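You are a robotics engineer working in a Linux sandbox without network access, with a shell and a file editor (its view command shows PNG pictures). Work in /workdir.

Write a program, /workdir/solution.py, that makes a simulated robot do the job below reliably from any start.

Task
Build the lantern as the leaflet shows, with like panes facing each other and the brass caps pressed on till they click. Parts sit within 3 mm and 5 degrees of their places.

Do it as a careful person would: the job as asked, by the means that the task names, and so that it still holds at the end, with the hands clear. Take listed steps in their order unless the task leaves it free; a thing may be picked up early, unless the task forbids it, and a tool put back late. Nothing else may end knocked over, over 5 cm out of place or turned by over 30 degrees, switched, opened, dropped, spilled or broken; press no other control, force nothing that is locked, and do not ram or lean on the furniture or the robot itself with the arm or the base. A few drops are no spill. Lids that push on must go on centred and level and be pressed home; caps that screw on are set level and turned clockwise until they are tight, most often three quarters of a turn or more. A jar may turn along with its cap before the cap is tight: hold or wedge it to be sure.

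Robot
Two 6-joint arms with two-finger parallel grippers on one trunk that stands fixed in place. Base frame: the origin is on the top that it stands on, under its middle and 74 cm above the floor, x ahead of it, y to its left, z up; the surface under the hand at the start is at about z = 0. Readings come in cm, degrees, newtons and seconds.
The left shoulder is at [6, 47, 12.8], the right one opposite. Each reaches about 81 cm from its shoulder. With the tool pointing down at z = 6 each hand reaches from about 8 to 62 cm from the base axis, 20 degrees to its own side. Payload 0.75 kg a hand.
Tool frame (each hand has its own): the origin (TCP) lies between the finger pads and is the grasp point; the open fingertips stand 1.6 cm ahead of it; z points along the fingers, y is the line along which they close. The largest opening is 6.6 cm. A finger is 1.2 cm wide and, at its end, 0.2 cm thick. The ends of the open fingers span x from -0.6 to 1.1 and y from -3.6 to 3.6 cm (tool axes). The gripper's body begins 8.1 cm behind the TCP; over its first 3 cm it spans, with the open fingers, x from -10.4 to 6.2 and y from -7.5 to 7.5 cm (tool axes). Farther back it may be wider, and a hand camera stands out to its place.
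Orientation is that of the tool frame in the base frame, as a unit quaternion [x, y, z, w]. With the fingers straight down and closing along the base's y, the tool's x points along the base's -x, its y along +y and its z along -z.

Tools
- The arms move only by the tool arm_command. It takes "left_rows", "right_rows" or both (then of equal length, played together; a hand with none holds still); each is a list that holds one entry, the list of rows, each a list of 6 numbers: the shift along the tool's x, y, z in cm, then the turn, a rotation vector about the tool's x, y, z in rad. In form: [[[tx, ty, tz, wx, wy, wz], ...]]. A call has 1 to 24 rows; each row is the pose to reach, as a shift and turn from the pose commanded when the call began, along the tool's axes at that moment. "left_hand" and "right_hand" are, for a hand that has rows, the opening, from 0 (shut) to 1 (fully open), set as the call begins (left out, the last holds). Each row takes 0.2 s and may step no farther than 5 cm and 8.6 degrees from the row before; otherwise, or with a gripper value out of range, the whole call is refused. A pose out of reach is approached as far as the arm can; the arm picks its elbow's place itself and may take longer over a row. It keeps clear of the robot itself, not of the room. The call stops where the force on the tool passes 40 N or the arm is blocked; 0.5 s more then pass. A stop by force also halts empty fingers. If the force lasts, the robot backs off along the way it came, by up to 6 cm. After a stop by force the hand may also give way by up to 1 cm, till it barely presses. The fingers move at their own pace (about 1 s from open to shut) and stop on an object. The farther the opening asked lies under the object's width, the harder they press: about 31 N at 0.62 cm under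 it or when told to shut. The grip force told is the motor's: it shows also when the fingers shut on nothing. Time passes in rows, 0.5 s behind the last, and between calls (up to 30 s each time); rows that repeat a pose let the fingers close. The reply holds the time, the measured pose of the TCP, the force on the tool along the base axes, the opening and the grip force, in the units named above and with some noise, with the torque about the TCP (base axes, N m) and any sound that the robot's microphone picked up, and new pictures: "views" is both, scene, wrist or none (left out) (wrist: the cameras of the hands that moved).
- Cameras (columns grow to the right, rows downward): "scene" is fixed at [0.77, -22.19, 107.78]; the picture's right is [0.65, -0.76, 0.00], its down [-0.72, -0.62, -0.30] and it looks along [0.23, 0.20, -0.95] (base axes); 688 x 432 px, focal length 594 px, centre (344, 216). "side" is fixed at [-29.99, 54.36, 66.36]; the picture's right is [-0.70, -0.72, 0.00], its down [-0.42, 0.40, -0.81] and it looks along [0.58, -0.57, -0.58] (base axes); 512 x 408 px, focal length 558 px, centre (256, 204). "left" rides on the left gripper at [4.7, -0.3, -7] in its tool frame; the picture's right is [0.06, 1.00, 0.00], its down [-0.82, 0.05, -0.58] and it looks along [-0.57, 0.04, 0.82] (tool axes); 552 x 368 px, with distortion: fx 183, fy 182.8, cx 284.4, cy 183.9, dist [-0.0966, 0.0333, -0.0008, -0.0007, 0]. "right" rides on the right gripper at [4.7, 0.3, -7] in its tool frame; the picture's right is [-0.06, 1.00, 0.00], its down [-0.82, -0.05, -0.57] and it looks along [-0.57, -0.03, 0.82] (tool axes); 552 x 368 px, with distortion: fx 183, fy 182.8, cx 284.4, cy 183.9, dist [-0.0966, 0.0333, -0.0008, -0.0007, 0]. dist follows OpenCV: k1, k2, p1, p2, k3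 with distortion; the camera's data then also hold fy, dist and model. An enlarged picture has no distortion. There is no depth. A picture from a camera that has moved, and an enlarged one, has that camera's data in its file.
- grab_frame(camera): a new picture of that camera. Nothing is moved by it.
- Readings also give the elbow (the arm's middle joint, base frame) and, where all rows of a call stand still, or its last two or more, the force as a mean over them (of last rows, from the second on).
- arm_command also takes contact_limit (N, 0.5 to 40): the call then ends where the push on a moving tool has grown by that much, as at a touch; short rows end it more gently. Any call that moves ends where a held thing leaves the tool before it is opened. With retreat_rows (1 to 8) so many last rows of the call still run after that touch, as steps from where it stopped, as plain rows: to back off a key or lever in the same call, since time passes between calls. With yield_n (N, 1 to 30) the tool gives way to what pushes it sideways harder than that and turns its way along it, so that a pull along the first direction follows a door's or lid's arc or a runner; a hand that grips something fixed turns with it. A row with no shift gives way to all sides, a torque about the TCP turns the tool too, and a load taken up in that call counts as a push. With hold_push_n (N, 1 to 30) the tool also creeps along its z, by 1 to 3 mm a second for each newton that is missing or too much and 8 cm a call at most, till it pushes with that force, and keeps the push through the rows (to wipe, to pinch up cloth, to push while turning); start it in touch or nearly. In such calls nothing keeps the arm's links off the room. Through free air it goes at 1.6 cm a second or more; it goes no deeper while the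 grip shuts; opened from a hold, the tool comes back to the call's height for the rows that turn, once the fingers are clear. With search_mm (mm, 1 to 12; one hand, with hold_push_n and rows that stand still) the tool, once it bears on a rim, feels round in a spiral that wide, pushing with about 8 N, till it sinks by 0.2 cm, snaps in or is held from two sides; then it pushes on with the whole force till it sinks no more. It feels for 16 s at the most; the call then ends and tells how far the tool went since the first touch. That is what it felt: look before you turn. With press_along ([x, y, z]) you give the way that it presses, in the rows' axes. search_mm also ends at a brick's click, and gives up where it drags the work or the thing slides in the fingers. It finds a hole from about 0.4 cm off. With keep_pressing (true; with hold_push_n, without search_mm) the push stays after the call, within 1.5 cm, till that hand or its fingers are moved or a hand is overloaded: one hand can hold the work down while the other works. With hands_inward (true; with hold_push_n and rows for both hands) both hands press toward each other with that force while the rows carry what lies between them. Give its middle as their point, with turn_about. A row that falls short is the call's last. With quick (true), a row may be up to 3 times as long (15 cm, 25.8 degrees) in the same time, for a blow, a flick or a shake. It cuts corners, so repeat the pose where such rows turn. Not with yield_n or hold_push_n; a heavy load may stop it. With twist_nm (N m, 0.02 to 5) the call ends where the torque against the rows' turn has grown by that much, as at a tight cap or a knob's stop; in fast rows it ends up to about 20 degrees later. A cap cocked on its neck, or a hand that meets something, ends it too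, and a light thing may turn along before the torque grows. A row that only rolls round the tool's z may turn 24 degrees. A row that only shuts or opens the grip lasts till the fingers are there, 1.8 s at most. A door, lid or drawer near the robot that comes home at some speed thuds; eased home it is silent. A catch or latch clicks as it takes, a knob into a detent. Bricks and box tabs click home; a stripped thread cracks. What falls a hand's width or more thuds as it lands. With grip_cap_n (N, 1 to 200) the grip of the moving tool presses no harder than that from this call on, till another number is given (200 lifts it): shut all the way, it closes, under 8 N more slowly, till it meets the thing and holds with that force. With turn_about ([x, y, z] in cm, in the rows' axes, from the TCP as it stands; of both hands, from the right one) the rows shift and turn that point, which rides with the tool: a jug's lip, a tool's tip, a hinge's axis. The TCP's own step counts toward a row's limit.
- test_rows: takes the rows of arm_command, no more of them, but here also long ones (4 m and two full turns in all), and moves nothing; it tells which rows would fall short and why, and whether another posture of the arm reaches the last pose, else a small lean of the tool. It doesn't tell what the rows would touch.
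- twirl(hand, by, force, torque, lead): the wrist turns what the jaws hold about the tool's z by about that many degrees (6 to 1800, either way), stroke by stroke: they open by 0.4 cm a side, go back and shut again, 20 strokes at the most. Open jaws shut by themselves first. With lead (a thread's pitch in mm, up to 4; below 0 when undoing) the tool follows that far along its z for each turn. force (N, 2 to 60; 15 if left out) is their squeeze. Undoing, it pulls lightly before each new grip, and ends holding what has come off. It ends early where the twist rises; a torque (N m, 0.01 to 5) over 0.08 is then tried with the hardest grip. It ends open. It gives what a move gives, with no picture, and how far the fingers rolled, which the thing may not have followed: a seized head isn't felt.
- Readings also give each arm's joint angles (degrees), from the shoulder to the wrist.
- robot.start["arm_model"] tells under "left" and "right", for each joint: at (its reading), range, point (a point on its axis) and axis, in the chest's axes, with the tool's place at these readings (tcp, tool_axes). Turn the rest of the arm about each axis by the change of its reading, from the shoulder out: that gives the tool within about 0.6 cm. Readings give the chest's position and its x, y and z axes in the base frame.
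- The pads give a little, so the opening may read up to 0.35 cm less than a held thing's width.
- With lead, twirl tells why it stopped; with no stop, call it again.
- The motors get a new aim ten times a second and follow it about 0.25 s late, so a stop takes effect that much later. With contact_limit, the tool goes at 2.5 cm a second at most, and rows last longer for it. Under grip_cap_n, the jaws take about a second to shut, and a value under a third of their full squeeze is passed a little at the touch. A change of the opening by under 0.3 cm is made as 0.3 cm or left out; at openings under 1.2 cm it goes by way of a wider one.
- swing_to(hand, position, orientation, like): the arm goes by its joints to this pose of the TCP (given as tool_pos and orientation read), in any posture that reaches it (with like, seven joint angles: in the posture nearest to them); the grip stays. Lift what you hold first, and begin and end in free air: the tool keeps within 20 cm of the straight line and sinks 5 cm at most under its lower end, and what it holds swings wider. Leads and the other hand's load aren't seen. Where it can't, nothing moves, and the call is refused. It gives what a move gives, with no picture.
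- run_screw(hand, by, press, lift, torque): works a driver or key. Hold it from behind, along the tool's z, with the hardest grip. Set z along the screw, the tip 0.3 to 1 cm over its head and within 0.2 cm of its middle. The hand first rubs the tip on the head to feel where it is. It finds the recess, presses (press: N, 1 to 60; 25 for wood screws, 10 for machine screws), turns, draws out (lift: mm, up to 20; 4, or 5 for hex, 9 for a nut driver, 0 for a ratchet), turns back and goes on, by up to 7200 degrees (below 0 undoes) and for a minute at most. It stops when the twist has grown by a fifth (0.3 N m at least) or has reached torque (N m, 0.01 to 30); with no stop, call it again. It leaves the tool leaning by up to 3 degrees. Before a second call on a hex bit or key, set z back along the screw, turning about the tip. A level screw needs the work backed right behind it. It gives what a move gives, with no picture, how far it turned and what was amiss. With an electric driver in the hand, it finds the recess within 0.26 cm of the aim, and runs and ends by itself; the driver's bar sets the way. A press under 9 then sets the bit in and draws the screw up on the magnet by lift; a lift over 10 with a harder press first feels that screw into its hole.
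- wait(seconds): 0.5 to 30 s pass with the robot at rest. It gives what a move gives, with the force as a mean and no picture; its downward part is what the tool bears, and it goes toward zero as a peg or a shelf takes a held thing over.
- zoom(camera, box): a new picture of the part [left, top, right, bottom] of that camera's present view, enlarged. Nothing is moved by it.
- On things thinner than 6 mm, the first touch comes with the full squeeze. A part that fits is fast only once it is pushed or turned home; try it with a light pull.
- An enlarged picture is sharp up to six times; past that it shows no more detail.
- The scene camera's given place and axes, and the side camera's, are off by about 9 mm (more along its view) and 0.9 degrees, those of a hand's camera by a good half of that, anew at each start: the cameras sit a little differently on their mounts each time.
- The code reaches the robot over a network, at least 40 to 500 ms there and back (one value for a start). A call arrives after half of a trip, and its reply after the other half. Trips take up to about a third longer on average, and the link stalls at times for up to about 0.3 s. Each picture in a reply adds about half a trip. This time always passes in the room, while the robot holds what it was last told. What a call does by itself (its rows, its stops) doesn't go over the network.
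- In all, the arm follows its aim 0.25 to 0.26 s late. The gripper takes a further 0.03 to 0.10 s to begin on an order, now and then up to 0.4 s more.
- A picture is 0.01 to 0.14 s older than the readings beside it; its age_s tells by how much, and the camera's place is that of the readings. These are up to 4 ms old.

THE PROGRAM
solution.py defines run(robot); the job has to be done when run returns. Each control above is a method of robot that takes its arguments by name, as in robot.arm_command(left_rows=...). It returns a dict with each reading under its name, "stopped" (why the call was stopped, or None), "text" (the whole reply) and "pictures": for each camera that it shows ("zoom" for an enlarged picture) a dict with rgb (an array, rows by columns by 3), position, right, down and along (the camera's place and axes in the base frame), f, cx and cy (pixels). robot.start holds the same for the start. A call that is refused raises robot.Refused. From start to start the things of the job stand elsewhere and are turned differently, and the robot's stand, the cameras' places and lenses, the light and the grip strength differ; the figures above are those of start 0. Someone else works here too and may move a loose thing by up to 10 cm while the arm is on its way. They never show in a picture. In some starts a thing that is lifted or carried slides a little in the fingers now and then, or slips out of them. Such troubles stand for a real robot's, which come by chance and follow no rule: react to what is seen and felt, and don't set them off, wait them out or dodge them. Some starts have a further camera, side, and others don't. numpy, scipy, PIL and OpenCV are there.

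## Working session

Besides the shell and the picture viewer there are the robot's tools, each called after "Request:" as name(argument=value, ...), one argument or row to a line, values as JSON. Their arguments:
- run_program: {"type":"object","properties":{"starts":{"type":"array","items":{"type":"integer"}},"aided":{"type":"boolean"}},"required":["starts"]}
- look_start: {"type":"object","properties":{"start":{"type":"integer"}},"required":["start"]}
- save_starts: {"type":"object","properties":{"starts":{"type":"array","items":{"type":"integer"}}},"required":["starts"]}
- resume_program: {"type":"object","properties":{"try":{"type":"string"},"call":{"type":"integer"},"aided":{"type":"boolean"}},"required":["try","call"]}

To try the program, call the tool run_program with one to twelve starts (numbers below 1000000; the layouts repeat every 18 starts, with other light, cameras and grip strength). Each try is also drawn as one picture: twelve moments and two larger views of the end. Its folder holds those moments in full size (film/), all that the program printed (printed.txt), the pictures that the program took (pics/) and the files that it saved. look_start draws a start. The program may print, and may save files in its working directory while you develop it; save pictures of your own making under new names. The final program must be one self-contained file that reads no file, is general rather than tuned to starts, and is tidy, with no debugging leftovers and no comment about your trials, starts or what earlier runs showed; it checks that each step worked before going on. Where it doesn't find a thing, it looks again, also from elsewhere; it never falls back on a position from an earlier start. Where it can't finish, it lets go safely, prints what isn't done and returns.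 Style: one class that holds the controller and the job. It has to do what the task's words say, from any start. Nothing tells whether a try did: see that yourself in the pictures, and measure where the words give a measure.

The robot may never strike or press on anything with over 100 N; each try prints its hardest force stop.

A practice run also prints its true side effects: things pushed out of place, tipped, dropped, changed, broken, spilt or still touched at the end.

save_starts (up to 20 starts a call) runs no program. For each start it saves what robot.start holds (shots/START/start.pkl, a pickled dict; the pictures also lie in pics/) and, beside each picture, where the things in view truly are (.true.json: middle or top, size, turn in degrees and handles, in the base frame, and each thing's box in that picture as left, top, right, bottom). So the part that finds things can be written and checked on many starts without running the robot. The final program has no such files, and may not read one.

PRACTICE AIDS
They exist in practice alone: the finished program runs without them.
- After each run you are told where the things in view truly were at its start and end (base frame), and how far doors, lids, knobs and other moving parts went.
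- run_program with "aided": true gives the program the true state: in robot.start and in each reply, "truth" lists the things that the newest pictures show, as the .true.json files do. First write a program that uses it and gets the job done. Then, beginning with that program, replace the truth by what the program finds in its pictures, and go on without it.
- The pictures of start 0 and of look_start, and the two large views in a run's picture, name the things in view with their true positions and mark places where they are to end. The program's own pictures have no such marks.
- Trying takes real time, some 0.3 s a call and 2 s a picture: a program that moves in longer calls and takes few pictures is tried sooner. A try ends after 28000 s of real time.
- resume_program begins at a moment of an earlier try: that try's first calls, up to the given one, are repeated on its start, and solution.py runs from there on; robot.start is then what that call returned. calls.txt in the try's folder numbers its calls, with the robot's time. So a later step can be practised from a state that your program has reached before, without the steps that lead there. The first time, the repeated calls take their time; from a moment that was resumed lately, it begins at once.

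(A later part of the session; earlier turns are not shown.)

```bash
cd /workdir && ls && ls src && wc -l src/* && cat t7.py && cat build.sh && cat x5.py 2>/dev/null || cat src/x5.py
```

```text
__pycache__
build.sh
dev.py
dump.py
ed.py
ex1.py
ex2.py
ex3.py
ex4.py
exlib.py
fitk.py
fr.py
geo0.py
kin0.py
meas.py
mock.py
pics
pnp1.py
runs
sheet.py
shots
solution.py
src
start0
t1.py
t10.py
t11.py
t2.py
t3.py
t4.py
t5.py
t6.py
t7.py
t8.py
t9.py
v
vis0.py
x1.py
x2.py
x3.py
x4.py
x5.py
a_geometry.py
b_kit.py
c_edges.py
d_arm.py
e_control.py
f_looking.py
g_finding.py
h_planning.py
i_handling.py
j_job.py
y_run.py
z_debug.py
   202 src/a_geometry.py
   102 src/b_kit.py
   228 src/c_edges.py
   135 src/d_arm.py
   246 src/e_control.py
   214 src/f_looking.py
   137 src/g_finding.py
   116 src/h_planning.py
   199 src/i_handling.py
   214 src/j_job.py
     4 src/y_run.py
   128 src/z_debug.py
  1925 total
exec(open('mock.py').read())
# planning only
def setup(s):
    me=builder(s); me.find_board(); b=[t for t in truths(s) if t['name']=='lantern base'][0]['centre']
    me.robot_pose[:]=inverse(at(b[0],b[1],0))
    for a in me.arms: a.q=me.home(a)
    caps=iter(me.caps)
    for t in loose(s):
        p=next(caps) if t.kind=='cap' else getattr(me,t.kind)
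        if t.tilt>60: R=spin(2,t.yaw)@spin(0,t.tilt*(-1 if (s,t.kind) in((3,'cap'),) else 1))
        elif t.tilt>0: R=spin(1,-t.tilt) if t.c[0]<-9 else spin(0,t.tilt*(1 if t.c[1]<0 else -1))
        else: R=spin(2,t.yaw)
        p.T=pose(R,t.c)@at(0,0,-p.shape.centre[2]); p.lost=False; me.bodies.append(p)
    for p,c in zip(me.all_of('pane'),'abab'): p.tint=c
    def carry(part,plan,site):
        part.T=plan.goal; me.heard='snap'*(part.kind=='cap' and plan.goal[2,3]>10); return True
    me.carry=carry; me.search=lambda *a,**k:False
    return me
if __name__=='__main__':
  for s in map(int,sys.argv[1:]):
    me=setup(s); print('==',s); t0=time.time()
    print([f() for f in(me.put_candle,me.stand_posts,me.slide_in_panes,me.lay_frame,me.press_on_caps,me.put_lid)],round(time.time()-t0))
#!/bin/bash
# build.sh [experiment file]: dev build; build.sh final: the clean program
cd /workdir
if [ "$1" = final ]; then cat src/[a-y]_*.py > solution.py; else cat src/[a-y]_*.py src/z_debug.py $1 > solution.py; fi
python3 -m py_compile solution.py && wc -l solution.py
def run(robot): guarded(robot, lambda me: me.build())
```

```bash
cd /workdir && cat src/a_geometry.py src/b_kit.py
```

```text
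"""Builds the lantern of the leaflet with two arms.

All places are kept in the board's frame: its origin lies on the table under the middle of the mat,
x points away from the robot and z up. Lengths are in cm and joint angles in degrees. Cameras and
parts are located by fitting the edges of a model of the kit to the pictures.
"""
import itertools
from types import SimpleNamespace as Record

import cv2
import numpy as np
from scipy.spatial import ConvexHull
from scipy.spatial.transform import Rotation

HANDS = ("left", "right")
UP = np.array([0.0, 0.0, 1.0])


# ---------------------------------------------------------------- poses

def pose(rotation=None, position=(0, 0, 0)):
    T = np.eye(4)
    T[:3, 3] = position
    if rotation is not None:
        T[:3, :3] = rotation
    return T


def at(x, y, z, yaw=0.0):
    return pose(spin(2, yaw), (x, y, z))


def spin(axis, degrees):
    """Rotation matrices about the x, y or z axis (0, 1, 2), for one angle or an array of them."""
    angle = np.radians(degrees)
    i, j = (axis + 1) % 3, (axis + 2) % 3
    R = np.zeros(np.shape(angle) + (3, 3))
    R[..., axis, axis] = 1
    R[..., i, i] = R[..., j, j] = np.cos(angle)
    R[..., j, i] = np.sin(angle)
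    R[..., i, j] = -R[..., j, i]
    return R


def inverse(T):
    return pose(T[:3, :3].T, -T[:3, :3].T @ T[:3, 3])


def apply(T, points):
    return np.asarray(points, float) @ T[:3, :3].T + T[:3, 3]


def shifted(T, shift):
    return pose(T[:3, :3], T[:3, 3] + shift)


def nudged(T, step):
    """T after a shift and a turn (a rotation vector, about T's origin), both in the outer axes."""
    return pose(Rotation.from_rotvec(step[3:]).as_matrix() @ T[:3, :3], T[:3, 3] + step[:3])


def nudged_against(T, step):
    """Where a camera at T must be to see the world as if that had taken the step about the camera."""
    R = Rotation.from_rotvec(-step[3:]).as_matrix()
    return pose(R @ T[:3, :3], T[:3, 3] - R @ step[:3])


def offset(A, B):
    """The step that nudges B to A; both may be stacks of poses."""
    turn = Rotation.from_matrix(A[..., :3, :3] @ np.swapaxes(B[..., :3, :3], -1, -2))
    return np.concatenate([A[..., :3, 3] - B[..., :3, 3], turn.as_rotvec()], -1)


def unit(v):
    return v / (np.linalg.norm(v, axis=-1, keepdims=True) + 1e-12)


def angle_between(a, b):
    return float(np.degrees(np.arccos(np.clip(unit(a) @ unit(b), -1, 1))))


def spread(shift, turn, axes=np.eye(3)):
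    """Covariance of a pose from its standard deviations (cm, degrees) along the given axes."""
    deviations = np.r_[np.broadcast_to(shift, 3), np.radians(np.broadcast_to(turn, 3))]
    A = np.kron(np.eye(2), axes) * deviations
    return A @ A.T


def leaning(azimuth, lean, roll=0.0):
    """Tool axes that point down, leaning towards the azimuth; at roll 0 the camera is the low side."""
    return spin(2, azimuth) @ spin(1, 180.0 - lean) @ spin(2, roll)


def about(covariance, lever):
    """The covariance of a pose that shifts and turns about a point; its origin lies `lever` from there."""
    carry = np.eye(6)
    carry[:3, 3:] = np.cross(np.eye(3), lever).T
    return carry @ covariance @ carry.T


# ---------------------------------------------------------------- shapes

def hull(points):
    """A convex solid: its planes, and its edges as rows of both ends, both normals and sharpness."""
    points = np.asarray(points, float)
    h = ConvexHull(points)
    edges = []
    for i, neighbours in enumerate(h.neighbors):
        for k, j in enumerate(neighbours):
            n, m = h.equations[i, :3], h.equations[j, :3]
            if i < j and n @ m < 0.9999:
                a, b = points[np.delete(h.simplices[i], k)]
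                edges.append(np.r_[a, b, n, m, n @ m < 0.6])
    centre = (points.min(0) + points.max(0)) / 2
    return Record(planes=np.unique(h.equations.round(6), axis=0), edges=np.array(edges), centre=centre,
                  radius=np.linalg.norm(points - centre, axis=1).max())


def box(xs, ys, zs, bevel=0.0):
    corners = np.array(list(itertools.product(xs, ys, zs)), float)
    inward = np.sign(corners.mean(0) - corners) * bevel
    return hull(np.unique(np.vstack([corners + inward * (1 - keep) for keep in np.eye(3)]), axis=0))


def ring(radius, z, centre=(0, 0), sides=28):
    a = (np.arange(sides) + 0.5) * 2 * np.pi / sides
    radius = radius * 2 / (1 + np.cos(np.pi / sides))
    return np.c_[centre[0] + radius * np.cos(a), centre[1] + radius * np.sin(a), np.full(sides, z)]


def square(half, z, centre=(0, 0)):
    return np.array([[centre[0] + i * half, centre[1] + j * half, z] for i, j in CORNERS])


def turned(*profile, sides=28):
    """A convex solid of revolution about z from pairs of radius and height."""
    return hull(np.vstack([ring(r, z, sides=sides) for r, z in profile]))


def lines(points, normal=UP, closed=True):
    """Edges that are drawn on a face, like the rim of a hole."""
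    points = np.asarray(points, float)
    ends = zip(points, np.roll(points, -1, 0)) if closed else zip(points[:-1], points[1:])
    return np.array([np.r_[a, b, normal, normal, 1] for a, b in ends])


def along_edges(edges, counts):
    """Points spread evenly over the edges, and the index of the edge that each lies on."""
    index = np.repeat(np.arange(len(edges)), counts)
    share = (np.arange(len(index)) - np.repeat(np.cumsum(counts) - counts, counts) + 0.5) / counts[index]
    return edges[index, :3] + share[:, None] * (edges[index, 3:6] - edges[index, :3]), index


def shape(solids, marks=(), grain=0.7):
    """Convex solids and marks on them, with points on their edges for clearance checks."""
    edges = np.vstack([s.edges for s in solids])
    counts = np.ceil(np.linalg.norm(edges[:, 3:6] - edges[:, :3], axis=1) / grain).astype(int)
    points = np.vstack([edges[:, :3], along_edges(edges, counts)[0]])
    points = points[np.unique((points * 2 / grain).round(), axis=0, return_index=True)[1]]
    centre = (points.min(0) + points.max(0)) / 2
    return Record(solids=solids, edges=np.vstack([edges, *marks]), points=points, centre=centre,
                  radius=np.linalg.norm(points - centre, axis=1).max())


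def depth_outside(solid, points):
    """How far the points lie outside the solid; never more than their true distance."""
    return (points @ solid.planes[:, :3].T + solid.planes[:, 3]).max(-1)


def hidden(eye, points, bodies, grown=-0.03):
    """Which of the points lie behind or within one of the bodies, grown by so much, seen from the eye."""
    result = np.zeros(len(points), bool)
    for body in bodies:
        into = inverse(body.T)
        start, rays = apply(into, eye), (points - eye) @ into[:3, :3].T
        lengths = (rays * rays).sum(1)
        for solid in body.shape.solids:
            share = np.clip(rays @ (solid.centre - start) / lengths, 0, 1)
            miss = ((start + share[:, None] * rays - solid.centre) ** 2).sum(1)
            near = np.flatnonzero((miss < (solid.radius + grown) ** 2) & ~result)
            height = solid.planes[:, :3] @ start + solid.planes[:, 3] - grown
            if len(near) and height.max() > 0:
                rate = rays[near] @ solid.planes[:, :3].T + 1e-12
                crossing = -height / rate
                enter = np.where(rate < 0, crossing, 0).max(1)
                result[near] = np.maximum(enter, 0) < np.minimum(np.where(rate > 0, crossing, 1).min(1), 1)
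    return result


def floor_under(points, bodies):
    """The height of the highest surface of the bodies that is below each point or round it."""
    floor = np.zeros(len(points))
    for body in bodies:
        for solid in body.shape.solids:
            normals = solid.planes[:, :3] @ body.T[:3, :3].T
            rise = normals[:, 2] + 1e-9
            z = (normals @ body.T[:3, 3] - solid.planes[:, 3] - points[:, :2] @ normals[:, :2].T) / rise
            top, bottom = z[:, rise > 0].min(1), z[:, rise < 0].max(1)
            floor = np.where((bottom < top) & (bottom < points[:, 2]), np.maximum(floor, top), floor)
    return floor


# ---------------------------------------------------------------- the kit

CORNERS = ((-1, -1), (1, -1), (1, 1), (-1, 1))
BOARD_TOP, MAT_TOP = 1.4, 1.6
BASE_HEIGHT, SOCKET_DEPTH, RECESS_DEPTH, POST_PITCH = 2.6, 1.6, 1.6, 5.0
POST_HEIGHT, PIN_HEIGHT, PANE_HEIGHT, FRAME_HEIGHT, PLUG_HEIGHT = 10.5, 2.3, 10.4, 1.4, 0.8
POST_RACK = [at(8.5, y, 3.2) for y in (16.5, 23.0, 29.5, 36.0)]
PANE_RACK = [at(7.5, y, 1.4) for y in (-16.5, -22.7, -28.9, -35.1)]
FRAME_REST = at(-5.5, 28.0, 2.3)
RACK_DEPTH = 1.6


def post_shape():
    """The origin lies in the post's shoulder; the grooves are in its +x and -y faces."""
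    tenon = hull(np.vstack([square(0.71, 0), square(0.71, -1.42), square(0.53, -SOCKET_DEPTH)]))
    pin = turned((0.45, POST_HEIGHT), (0.45, POST_HEIGHT + 1.7), (0.18, POST_HEIGHT + PIN_HEIGHT), sides=16)
    grooves = []
    for R in (np.eye(3), spin(2, -90)):
        grooves += [lines([R @ (1.1, y, z) for z in (0, POST_HEIGHT)], R[:, 0], False) for y in (-0.35, 0.35)]
        notch = ((1.1, -0.35), (0.55, -0.35), (0.55, 0.35), (1.1, 0.35))
        grooves.append(lines([R @ (x, y, POST_HEIGHT) for x, y in notch], closed=False))
    return shape([box((-1.1, 1.1), (-1.1, 1.1), (0, POST_HEIGHT)), tenon, pin], grooves)


def corner_places(pitch=POST_PITCH):
    return [(i * pitch, j * pitch) for i, j in CORNERS]


SHAPES = {
    "board": shape([box((-14.5, 14.5), (-40, 40), (0, BOARD_TOP)),
                    box((-9.5, 9.5), (-9.5, 9.5), (BOARD_TOP, MAT_TOP)),
                    box((6.5, 10.5), (13.75, 38.75), (BOARD_TOP, 3.2)),
                    box((2.0, 13.0), (-37.5, -14.1), (BOARD_TOP, 3.0)),
                    box((-11.5, -10.5), (20, 36), (BOARD_TOP, 2.3)), box((-0.5, 0.5), (20, 36), (BOARD_TOP, 2.3))],
                   [lines(square(0.765, 3.2, T[:2, 3])) for T in POST_RACK], grain=1.5),
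    "base": shape([box((-7, 7), (-7, 7), (0, BASE_HEIGHT))],
                  [lines(square(0.765, BASE_HEIGHT, c)) for c in corner_places()]
                  + [lines(ring(2.09, BASE_HEIGHT))]),
    "post": post_shape(),
    "pane": shape([box((-4.35, 4.35), (-0.3, 0.3), (0, PANE_HEIGHT))]),
    "frame": shape([box((-6.8, 6.8), (-6.8, 6.8), (0, FRAME_HEIGHT))],
                   [lines(ring(0.55, FRAME_HEIGHT, c, 12)) for c in corner_places()]
                   + [lines(ring(3.05, FRAME_HEIGHT))]),
    "candle": shape([turned((2.0, 0), (2.0, 4.0)), turned((0.25, 4.0), (0.45, 4.7), (0.1, 5.9), sides=12)]),
    "cap": shape([turned((0.9, 0), (0.9, 1.25), (0.78, 1.6), (0.5, 1.87), (0.15, 2.0))], grain=0.4),
    "lid": shape([turned((2.7, 0), (2.9, 0.3), (2.9, PLUG_HEIGHT)), turned((3.7, PLUG_HEIGHT), (3.7, 1.4), (1.0, 2.0)),
                  turned((1.0, 2.0), (1.0, 4.0), (0.8, 4.2))]),
    "leaflet": shape([hull([(x, y, z) for x, z in ((0, 0), (14.5, 27), (25, 0)) for y in (-20.7, 20.7)])], grain=1.5),
}
LANTERN = shape([box((-7, 7), (-7, 7), (0, BASE_HEIGHT + POST_HEIGHT + FRAME_HEIGHT))])
TABLE = shape([box((-90, 90), (-110, 110), (-5, 0))], grain=50)

# How each kind of part is held: the pads' points on it with the azimuths that the tool may lean
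# towards (None: any), how far ahead of the TCP they touch, its width there, the opening on the way
# to it and from it, how far the fingers draw back, how far it sinks into its place, and its mass.
SQUARE = (0, 90, 180, 270)
HANDLING = {
    "candle": Record(pads=[((0, 0, 3.0), None)], ahead=0.5, width=4.0, wide=6.4, loose=5.2, back=5.0,
                     sink=RECESS_DEPTH, mass=0.04),
    "post": Record(pads=[((0, 0, 8.9), SQUARE)], ahead=0.4, width=2.2, wide=4.2, loose=3.6, back=6.5,
                   sink=SOCKET_DEPTH, mass=0.035),
    "pane": Record(pads=[((x, 0, 9.3), (0, 180)) for x in (0, -1.5, 1.5)], ahead=0.8, width=0.6, wide=2.8,
                   loose=1.8, back=5.0, sink=POST_HEIGHT, mass=0.06),
    "frame": Record(pads=[(spin(2, a) @ (4.925, 0, 0.7), (a - 90, a + 90)) for a in SQUARE], ahead=0.7, width=3.75,
                    wide=5.8, loose=4.8, back=4.5, sink=PIN_HEIGHT, mass=0.11),
    "cap": Record(pads=[((0, 0, 1.0), None)], ahead=1.0, width=1.8, wide=3.8, loose=3.0, back=3.5,
                  sink=PIN_HEIGHT - FRAME_HEIGHT, mass=0.03),
    "lid": Record(pads=[((0, 0, 3.2), None)], ahead=0.8, width=2.0, wide=4.4, loose=3.4, back=4.0,
                  sink=PLUG_HEIGHT, mass=0.04),
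    "dome": Record(pads=[((0, 0, 2.5), None)], ahead=1.6, wide=0.45, loose=0.45, back=2.5, sink=0),
}
ROUND = ("candle", "cap", "lid")
FLOORS = ("table", "board", "base", "frame")

# What gives each kind of part away: its tint, points that have it, and the tilts at which it comes to rest.
LOOKS = {
    "candle": Record(tint="white", points=np.vstack([ring(r, z, sides=8) for r in (0.8, 1.4) for z in (2.2, 3.6)]), tilts=(0, 90)),
    "post": Record(tint="brass", points=np.vstack([ring(0.2, POST_HEIGHT + z, sides=4) for z in (0.5, 1.0, 1.5)]), tilts=(90,)),
    "pane": Record(tint=None, points=np.array(list(itertools.product((-3, -1, 1, 3), (0,), (1.7, 4, 6.4, 8.7)))), tilts=(90,)),
    "frame": Record(tint=None, points=square(5, 0.7), tilts=(0,)),
    "cap": Record(tint="brass", points=np.vstack([ring(0.6, z, sides=8) for z in (0.3, 0.9, 1.4)]), tilts=(0, 90)),
    "lid": Record(tint="orange", points=np.vstack([ring(0.6, z, sides=8) for z in (2.8, 3.7)]), tilts=(0, 22)),
}


def new_part(kind, T=None):
    return Record(kind=kind, shape=SHAPES[kind], T=T, placed=False, lost=T is None, misses=[], haunts=[],
                  tint=LOOKS[kind].tint if kind in LOOKS else None)


def shade_chart():
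    """Points on the flat tops of the kit and on the table round it, and how bright they are."""
    x, y = [a.ravel() for a in np.meshgrid(np.arange(-19.2, 16.5, 1.9), np.arange(-44.65, 45, 1.9))]
    z, shade = np.zeros(len(x)), np.full(len(x), 0.6)
    for (x0, x1, y0, y1), top, value in (((-14.5, 14.5, -40, 40), BOARD_TOP, 1.0), ((-9.5, 9.5, -9.5, 9.5), MAT_TOP, 0.15),
                                         ((-7, 7, -7, 7), 4.2, 0.35), ((6.5, 10.5, 13.75, 38.75), 3.2, 0.2),
                                         ((2, 13, -37.5, -14.1), 3.0, 0.2), ((-12.3, 1.3, 21.2, 34.8), 3.7, 1.0)):
        within = (x > x0) & (x < x1) & (y > y0) & (y < y1)
        z[within], shade[within] = top, value
    return np.c_[x, y, z], shade.astype(np.float32)
```

```bash
cd /workdir && cat src/c_edges.py src/d_arm.py
```

```text
# ---------------------------------------------------------------- edges in pictures

def make_view(picture, T, covariance):
    """An undistorted picture with the pose of its camera and the covariance of that pose."""
    rgb = picture["rgb"]
    return Record(rgb=rgb, image=cv2.GaussianBlur(np.sqrt(rgb.astype(np.float32) + 4), (0, 0), 0.7),
                  f=picture["f"], centre=np.array([picture["cx"], picture["cy"]], float),
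                  size=np.array(rgb.shape[1::-1]), T=T, covariance=covariance, maps={}, blockers=[], riders=[])


def camera_pose(picture):
    u, _, vt = np.linalg.svd(np.array([picture["right"], picture["down"], picture["along"]]).T)
    return pose(u @ vt, picture["position"])


def project(view, points):
    local = (points - view.T[:3, 3]) @ view.T[:3, :3]
    return local[..., :2] / np.maximum(local[..., 2:], 0.1) * view.f + view.centre


def in_picture(view, points, border=4):
    uv = project(view, points)
    ahead = (points - view.T[:3, 3]) @ view.T[:3, 2] > 1
    return ahead & ((uv > border) & (uv < view.size - border)).all(-1)


def unseen(view, points, bodies):
    """Which points are hidden by the bodies, by the view's own blockers or by what rides with its camera."""
    riders = [Record(shape=b.shape, T=view.T @ b.T) for b in view.riders]
    return hidden(view.T[:3, 3], points, bodies + view.blockers + riders)


def visible_edges(view, body, bodies, step=6.0, border=4):
    """Points on the body's outline and sharp edges that the view shows, and the edges' directions.

    Both are in the body's frame, and the points lie about step pixels apart.
    """
    edges = body.shape.edges
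    eye = apply(inverse(body.T), view.T[:3, 3])
    sight = eye - edges[:, :3]
    front, other = (sight * edges[:, 6:9]).sum(1) > 0, (sight * edges[:, 9:12]).sum(1) > 0
    edges = edges[(front != other) | (front & (edges[:, 12] > 0))]
    lengths = np.linalg.norm(edges[:, 3:6] - edges[:, :3], axis=1)
    points, index = along_edges(edges, np.ceil(lengths / 0.04).astype(int))
    directions = unit(edges[:, 3:6] - edges[:, :3])[index]
    world = apply(body.T, points)
    stride = project(view, world + 0.04 * directions @ body.T[:3, :3].T) - project(view, world)
    run = np.cumsum(np.linalg.norm(stride, axis=1) * in_picture(view, world, border)) // step
    keep = np.flatnonzero(np.diff(run, prepend=0) > 0)
    keep = keep[~unseen(view, world[keep], bodies)]
    return points[keep], directions[keep]


def edge_geometry(view, T, points, directions):
    """World points, their pixels, the edges' normals in the picture and how a shift moves them across."""
    world = apply(T, points)
    uv = project(view, world)
    tangent = unit(project(view, world + 0.01 * directions @ T[:3, :3].T) - uv)
    normal = np.c_[-tangent[:, 1], tangent[:, 0]]
    depth = np.maximum((world - view.T[:3, 3]) @ view.T[:3, 2], 0.1)
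    across = np.c_[normal * view.f, -(normal * (uv - view.centre)).sum(1)] / depth[:, None]
    return world, uv, normal, across @ view.T[:3, :3].T


def nearest_edge(view, uv, normal, reach):
    """Distance along the normal to the likeliest edge within about reach pixels, and its strength."""
    span = int(2 * reach + 2)
    across, along = np.arange(-span - 1, span + 2), np.arange(-2.0, 3.0)
    tangent = np.c_[normal[:, 1], -normal[:, 0]]
    grid = (uv[:, None, None] - 0.5 + across[:, None, None] * normal[:, None, None]
            + along[:, None] * tangent[:, None, None]).astype(np.float32).reshape(len(uv), -1, 2)
    colours = cv2.remap(view.image, grid[..., 0], grid[..., 1], cv2.INTER_LINEAR, borderMode=cv2.BORDER_REPLICATE)
    colours = colours.reshape(len(uv), len(across), len(along), 3).mean(2)
    slope = np.sqrt(((colours[:, 2:] - colours[:, :-2]) ** 2).mean(2)) / 2
    before, peak, after = slope[:, :-2], slope[:, 1:-1], slope[:, 2:]
    distance = across[2:-2] + np.clip((before - after) / np.minimum(before - 2 * peak + after, -1e-6) / 2, -1, 1)
    strength = ((peak > before) & (peak >= after) & (peak > 0.06)) * peak / (peak + 0.25)
    best = np.arange(len(uv)), (strength * np.exp(-0.5 * (distance / reach) ** 2)).argmax(1)
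    return distance[best], strength[best]


def colour_terms(rgb):
    """Logarithms of the green, and of the red and the blue as shares of the green."""
    logs = np.log(rgb.astype(np.float32) + 6)
    return logs[..., [1, 0, 2]] - logs[..., 1:2] * np.float32((0, 1, 1))


def tinted(view, tint, board_colour):
    """The pixels of a tint, judged against the colour that the board has in this camera."""
    if tint not in view.maps:
        light, red, blue = np.moveaxis(colour_terms(cv2.blur(view.rgb, (3, 3))) - board_colour, -1, 0)
        warm, reddish = blue < -0.28, red > 0.2 + 0.17 * np.minimum(-blue, 1)
        view.maps.update(brass=warm & ~reddish, orange=warm & reddish, teal=(red < -0.4) & (light > -2),
                         white=(blue > 0.1) & (red < -0.05) & (light > -0.15))
    return view.maps[tint]


def edge_maps(view, level):
    """Edge strength for eight directions of the normal, in the picture halved `level` times."""
    if level not in view.maps:
        image = view.image
        for _ in range(level):
            image = cv2.resize(cv2.GaussianBlur(image, (3, 3), 0), None, fx=0.5, fy=0.5, interpolation=cv2.INTER_AREA)
        gx, gy = cv2.Sobel(image, -1, 1, 0, scale=1 / 8), cv2.Sobel(image, -1, 0, 1, scale=1 / 8)
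        xx, xy, yy = [cv2.transform(a * b, np.full((1, 3), 1 / 3)) for a, b in ((gx, gx), (gx, gy), (gy, gy))]
        maps = []
        for a in np.arange(8) * np.pi / 8:
            c, s = float(np.cos(a)), float(np.sin(a))
            across = np.maximum(c * c * xx + 2 * c * s * xy + s * s * yy, 0)
            m = np.maximum(np.sqrt(across) - 1.5 * np.sqrt(np.maximum(xx + yy - across, 0)), 0)
            maps.append(cv2.GaussianBlur((255 * m / (m + 0.4)).astype(np.uint8), (3, 3), 0))
        view.maps[level] = np.array(maps)
    return view.maps[level]


def pixels_after(view, points, pivot, steps):
    """Where the points would show after each of the steps, which turn about the pivot."""
    R = view.T[:3, :3].T @ Rotation.from_rotvec(steps[:, 3:]).as_matrix()
    origin = (pivot + steps[:, :3] - view.T[:3, 3]) @ view.T[:3, :3]
    local = R.astype(np.float32) @ (points - pivot).T.astype(np.float32) + origin[:, :, None].astype(np.float32)
    return local[:, :2] * (view.f / np.maximum(local[:, 2:], 0.1)) + view.centre[:, None].astype(np.float32)


def cells(image, uv):
    """Rows and columns for stacks of pixel places, and which of them lie in the image."""
    u, v = uv.astype(np.int32).transpose(1, 0, 2)
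    inside = (u >= 0) & (u < image.shape[-1]) & (v >= 0) & (v < image.shape[-2])
    return v * inside, u * inside, inside


def breed(score, covariance, rng, tries=2000):
    """The best step by score(steps, scatter): steps are drawn, and the best scattered ever less."""
    values, vectors = np.linalg.eigh(covariance)
    root = vectors * np.sqrt(np.maximum(values, 0))
    draws = rng.normal(size=(tries, 6)) * rng.uniform(0.5, 1.5, (tries, 1))
    draws[0] = 0
    for scatter in (0.4, 0.25, 0.15, 0.08, 0.04, 0.0):
        total = score(draws @ root.T, scatter) * (1 - 0.005 * (draws ** 2).sum(1))
        best = draws[np.argsort(-total)[:40]]
        draws = np.vstack([best, np.repeat(best, 20, 0) + scatter * rng.normal(size=(800, 6))])
    return root @ best[0]


def search_edges(groups, pivot, covariance, rng):
    """The step that best lays edge points on edges. A group is a view, points and their normals."""
    groups = [(view, points, np.round(np.arctan2(n[:, 1], n[:, 0]) * 8 / np.pi).astype(int) % 8)
              for view, points, n in groups if len(points)]
    if not groups:
        return np.zeros(6)
    sample = rng.multivariate_normal(np.zeros(6), covariance, 60)
    widths = [np.median(pixels_after(view, points, pivot, sample).std(0).max(0)) for view, points, _ in groups]

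    def score(steps, scatter):
        total = np.zeros(len(steps))
        for (view, points, direction), width in zip(groups, widths):
            level = int(np.clip(np.round(np.log2(0.4 * scatter * width + 1e-3)), 0, 3))
            maps = edge_maps(view, level)
            row, column, inside = cells(maps, pixels_after(view, points, pivot, steps) / 2 ** level)
            total += np.where(inside, maps[direction, row, column], 15).sum(1)
        return total

    return breed(score, covariance, rng)


def search_shades(view, points, shades, pivot, covariance, rng):
    """The step that best makes the picture's brightness at the points follow their expected shades."""
    grey = view.image[..., :2].mean(2)
    blurred = {size: cv2.GaussianBlur(grey, (0, 0), size) for size in (2, 6)}
    uv = np.stack(np.meshgrid(*[np.arange(4, n + 8, 8) for n in view.size]), -1)
    rays = np.c_[(uv.reshape(-1, 2) - view.centre) / view.f, np.ones(uv.size // 2)]
    covered = hidden(np.zeros(3), 20 * rays, view.riders).reshape(uv.shape[:2])
    covered = cv2.dilate(covered.astype(np.uint8), np.ones((3, 3), np.uint8)) > 0

    def score(steps, scatter):
        row, column, inside = cells(grey, pixels_after(view, points, pivot, steps))
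        inside &= ~covered[row // 8, column // 8]
        weight = inside.astype(np.float32) / np.maximum(inside.sum(1, keepdims=True), 1)
        a, b = [x - (x * weight).sum(1, keepdims=True) for x in (blurred[6 if scatter > 0.2 else 2][row, column], shades)]
        agreement = (a * b * weight).sum(1) / np.sqrt((a * a * weight).sum(1) * (b * b * weight).sum(1) + 1e-6)
        return np.maximum(agreement, 0) * inside.mean(1) ** 0.25

    return breed(score, covariance, rng, 3000)


def adjust(views, bodies, free, reaches=(4, 3, 2, 1.5, 1.2)):
    """Fits the views' poses and those of the free bodies together to the edges in the pictures.

    Each of them has a pose T to start from and a prior with a covariance. They get their new T and
    its covariance `fitted`; each body gets the share of its edges that were found, and their number.
    """
    movers = views + free
    block = {id(m): slice(6 * k, 6 * k + 6) for k, m in enumerate(movers)}
    prior = np.zeros((6 * len(movers),) * 2)
    for m in movers:
        prior[block[id(m)], block[id(m)]] = np.linalg.inv(m.covariance + spread(1e-3, 1e-3))
    for turn, reach in enumerate(reaches):
        if turn in (0, 2):
            seen = [(v, b, *visible_edges(v, b, bodies)) for v in views for b in bodies]
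            seen = [entry for entry in seen if len(entry[2])]
        terms = []
        for view, body, points, directions in seen:
            world, uv, normal, across = edge_geometry(view, body.T, points, directions)
            J = np.zeros((len(uv), len(prior)))
            for m, sign in ((view, -1), (body, 1)):
                if id(m) in block:
                    J[:, block[id(m)]] = sign * np.c_[across, np.cross(world - m.T[:3, 3], across)]
            slack = np.hypot(0.6, 0.03 * np.linalg.norm(across, axis=1))
            terms.append((J, *nearest_edge(view, uv, normal, reach), slack))
        H, step = prior, np.zeros(len(prior))
        if terms:
            J, distance, strength, slack = [np.concatenate(column) for column in zip(*terms)]
            pull = prior @ np.concatenate([offset(m.prior, m.T) for m in movers])
            for _ in range(4):
                weight = 0.3 * strength / slack ** 2 / (1 + ((distance - J @ step) / (reach * slack)) ** 2) ** 2
                H = prior + J.T @ (J * weight[:, None])
                step = np.linalg.solve(H, pull + J.T @ (weight * distance))
        for m in movers:
            m.T = nudged(m.T, step[block[id(m)]])
    fitted = np.linalg.inv(H)
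    for m in movers:
        m.fitted = fitted[block[id(m)], block[id(m)]]
    for m in views + bodies:
        found = [strength * (abs(distance - J @ step) < 1.5 * slack)
                 for (J, distance, strength, slack), (v, b, _, _) in zip(terms, seen) if m is v or m is b]
        m.count = sum(map(len, found))
        m.match = sum(f.sum() for f in found) / max(m.count, 1)


# ---------------------------------------------------------------- the arms

SHOULDER = np.array([6.0, 47.0, 12.8])
UPPER_ARM, FOREARM, WRIST_TO_TCP = np.array([5.955, 0.0, 30.0]), 30.0, 19.98
JOINT_RANGE = np.array([[-110, -70, 24, -125, 12, -170], [110, 66, 165, 125, 122, 170]], float)
FULL_OPENING = 6.6
STIFFNESS = np.array([0.75, 3.6, 3.6, 1.0, 1.0, 1.0])  # N m per degree
HAND_CENTRE = np.array([-1.5, 0.0, -13.0])

# Weight and friction keep each joint behind its aim. The factors of `lead_terms` are learnt while
# the arms move; they start from these values and deviations.
LEAD_FACTORS = np.array([[0.02, 0, 0.13, 0], [0.17, -0.0305, 0.28, 0.0164], [-0.05, -0.013, 0.25, 0.006],
                         [0.03, -0.045, 0.11, 0], [0.02, -0.038, 0.13, 0], [0, 0, 0.06, 0]])
LEAD_DEVIATIONS = np.array([[0.05, 0, 0.05, 0], [0.2, 0.008, 0.15, 0.005], [0.15, 0.006, 0.1, 0.004],
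                            [0.06, 0.015, 0.05, 0.005], [0.06, 0.015, 0.05, 0.005], [0.05, 0.01, 0.04, 0]])

# An arm's calibration: joint offsets, sag of shoulder and elbow, then the shift and turn of the
# arm's foot and of its camera. These are their deviations before anything has been seen.
CALIBRATION_PRIOR = np.r_[1.6, 1.1, 1.1, 3.5, 1.6, 3.0, 0.3, 0.3, 2.0, 2.0, 0.4, 0.15, 0.15, 0.5, [0.5] * 3, [0.5] * 3]

LINK_SHAPES = [
    shape([box((-8, 6), (-6, 6), (-10, 4))], grain=3),
    shape([box((-2.5, 2.5), (-5, 5), (0, 30)), box((-2.5, 9), (-5.5, 5.5), (25, 33.5))], grain=3),
    shape([box((-3, 3), (-5, 5), (0, 12)), box((-2.8, 2.8), (-3.5, 3.5), (12, 32))], grain=2),
    shape([box((-3.8, 2.8), (-7.5, 7.5), (-10.5, -7.5)), box((2.8, 6.2), (-1.2, 1.2), (-10, -7.4)),
           box((-11.5, -3.8), (-2.4, 2.4), (-14.5, -9.3)), box((-4.2, 2.2), (-3.2, 3.2), (-22, -10.5))], grain=1.2),
]
FINGERS = [shape([hull([(x, side * y, z) for xs, ys, z in (((-0.6, 0.6), (0, 0.25), 1.55),
                                                           ((-3.0, 2.2), (0.6, 2.6), -5.5),
                                                           ((-3.0, 2.2), (0.8, 2.8), -7.5))
                        for x in xs for y in ys])], grain=0.5) for side in (-1, 1)]
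FIXED_ROBOT = shape([turned((5.5, 0), (5.5, 7)), hull(np.vstack([ring(3, 7, sides=8), ring(3, 60, (-15, 0), 8)]))]
                    + [hull(np.vstack([ring(11.5, z, (6, y), 8) for z in (0, 3)])) for y in (-47, 47)], grain=2)


def stack_poses(R, p):
    T = np.zeros(np.broadcast_shapes(R.shape[:-2], p.shape[:-1]) + (4, 4))
    T[..., :3, :3], T[..., :3, 3], T[..., 3, 3] = R, p, 1
    return T


def small_poses(x):
    """Poses from shifts and small turns in degrees."""
    return stack_poses(spin(0, x[..., 3]) @ spin(1, x[..., 4]) @ spin(2, x[..., 5]), x[..., :3])


def link_poses(side, q):
    """Turret, upper arm, forearm and tool as seen from the shoulder; side is -1 for the left arm."""
    q = np.asarray(q, float)
    turret = spin(2, side * q[..., 0])
    upper = turret @ spin(1, q[..., 1])
    fore = upper @ spin(1, q[..., 2])
    tool = fore @ spin(2, side * q[..., 3]) @ spin(1, q[..., 4]) @ spin(2, side * q[..., 5])
    elbow = upper @ UPPER_ARM
    tcp = elbow + FOREARM * fore[..., 2] + WRIST_TO_TCP * tool[..., 2]
    return [stack_poses(R, p) for R, p in ((turret, 0 * tcp), (upper, 0 * tcp), (fore, elbow), (tool, tcp))]


def tool_jacobian(side, q):
    """Shift (cm) and turn (rad) of the tool for a degree of each joint."""
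    return offset(link_poses(side, q + 0.01 * np.eye(6))[3], link_poses(side, q)[3]).T * 100


def joint_angles(side, T):
    """The joints for tool poses seen from the shoulder, with the elbow up; NaN where out of reach."""
    x, y, z = np.moveaxis(T[..., :3, 3] - WRIST_TO_TCP * T[..., :3, 2], -1, 0)
    upper, crank = np.linalg.norm(UPPER_ARM), np.arctan2(UPPER_ARM[0], UPPER_ARM[2])
    cosine = (x * x + y * y + z * z - upper ** 2 - FOREARM ** 2) / (2 * upper * FOREARM)
    bend = np.arccos(np.where(abs(cosine) < 1, cosine, np.nan))
    swing = np.degrees(np.arctan2(y, x))
    lift = np.degrees(np.arctan2(np.hypot(x, y), z) - crank
                      - np.arctan2(FOREARM * np.sin(bend), upper + FOREARM * np.cos(bend)))
    elbow = np.degrees(bend + crank)
    M = spin(1, -lift - elbow) @ spin(2, -swing) @ T[..., :3, :3]
    wrist = np.degrees([np.arctan2(M[..., 1, 2], M[..., 0, 2]), np.arccos(np.clip(M[..., 2, 2], -1, 1)),
                        np.arctan2(M[..., 2, 1], -M[..., 2, 0])])
    return np.stack([side * swing, lift, elbow, side * wrist[0], wrist[1], side * wrist[2]], -1)


def leverage(q):
    """How far ahead the wrist is of the shoulder and of the elbow."""
    lift, pitch = np.radians(q[..., 1]), np.radians(q[..., 1] + q[..., 2])
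    fore = FOREARM * np.sin(pitch)
    return UPPER_ARM[0] * np.cos(lift) + UPPER_ARM[2] * np.sin(lift) + fore, fore


def joint_errors(q, calibration):
    """True joint angles minus those that are read."""
    reach, fore = leverage(q)
    return (calibration[..., :6] + np.eye(6)[1] * (calibration[..., 6] * (reach - 40) / 20)[..., None]
            + np.eye(6)[2] * (calibration[..., 7] * (fore - 28) / 20)[..., None])


def lever_arms(side, q, point=HAND_CENTRE):
    """How far a point of the tool sinks for a radian of each joint: the lever of a weight there."""
    height = (link_poses(side, q[..., None, :] + np.vstack([np.zeros(6), 0.01 * np.eye(6)]))[3] @ np.r_[point, 1])[..., 2]
    return (height[..., :1] - height[..., 1:]) / np.radians(0.01)


def lead_terms(side, q, directions):
    """What the lead of an aim over its joint depends on, for joints that move in these directions."""
    lever = lever_arms(side, q)
    return np.stack([np.ones_like(lever), lever, directions + 0 * lever, directions * abs(lever)], -1)


def strain(q):
    """How awkward postures are: stretched, near a joint's end or with a straight wrist."""
    low, high = JOINT_RANGE
    ease = np.minimum((q - low) / (10, 10, 25, 50, 25, 15), (high - q) / (10, 10, 10, 50, 10, 15))
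    cost = (np.maximum(1 - ease, 0) ** 2).sum(-1)
    return np.where((ease >= 0).all(-1), cost, np.inf)


def gap_between(a, b, limit):
    """The least distance between two bodies, negative where they overlap, and the limit at most."""
    for one, other in ((a, b), (b, a)):
        relative = inverse(other.T) @ one.T
        centre, points = apply(relative, one.shape.centre), None
        for solid in other.shape.solids:
            if depth_outside(solid, centre) < one.shape.radius + limit:
                points = apply(relative, one.shape.points) if points is None else points
                limit = min(limit, depth_outside(solid, points).min())
    return limit


def least_gap(these, those, limit):
    if these and those:
        centres = [np.array([apply(b.T, b.shape.centre) for b in group]) for group in (these, those)]
        apart = (np.linalg.norm(centres[0][:, None] - centres[1], axis=2)
                 - np.add.outer([b.shape.radius for b in these], [b.shape.radius for b in those]))
        for i, j in np.argwhere(apart < limit):
            limit = gap_between(these[i], those[j], limit)
    return limit
```

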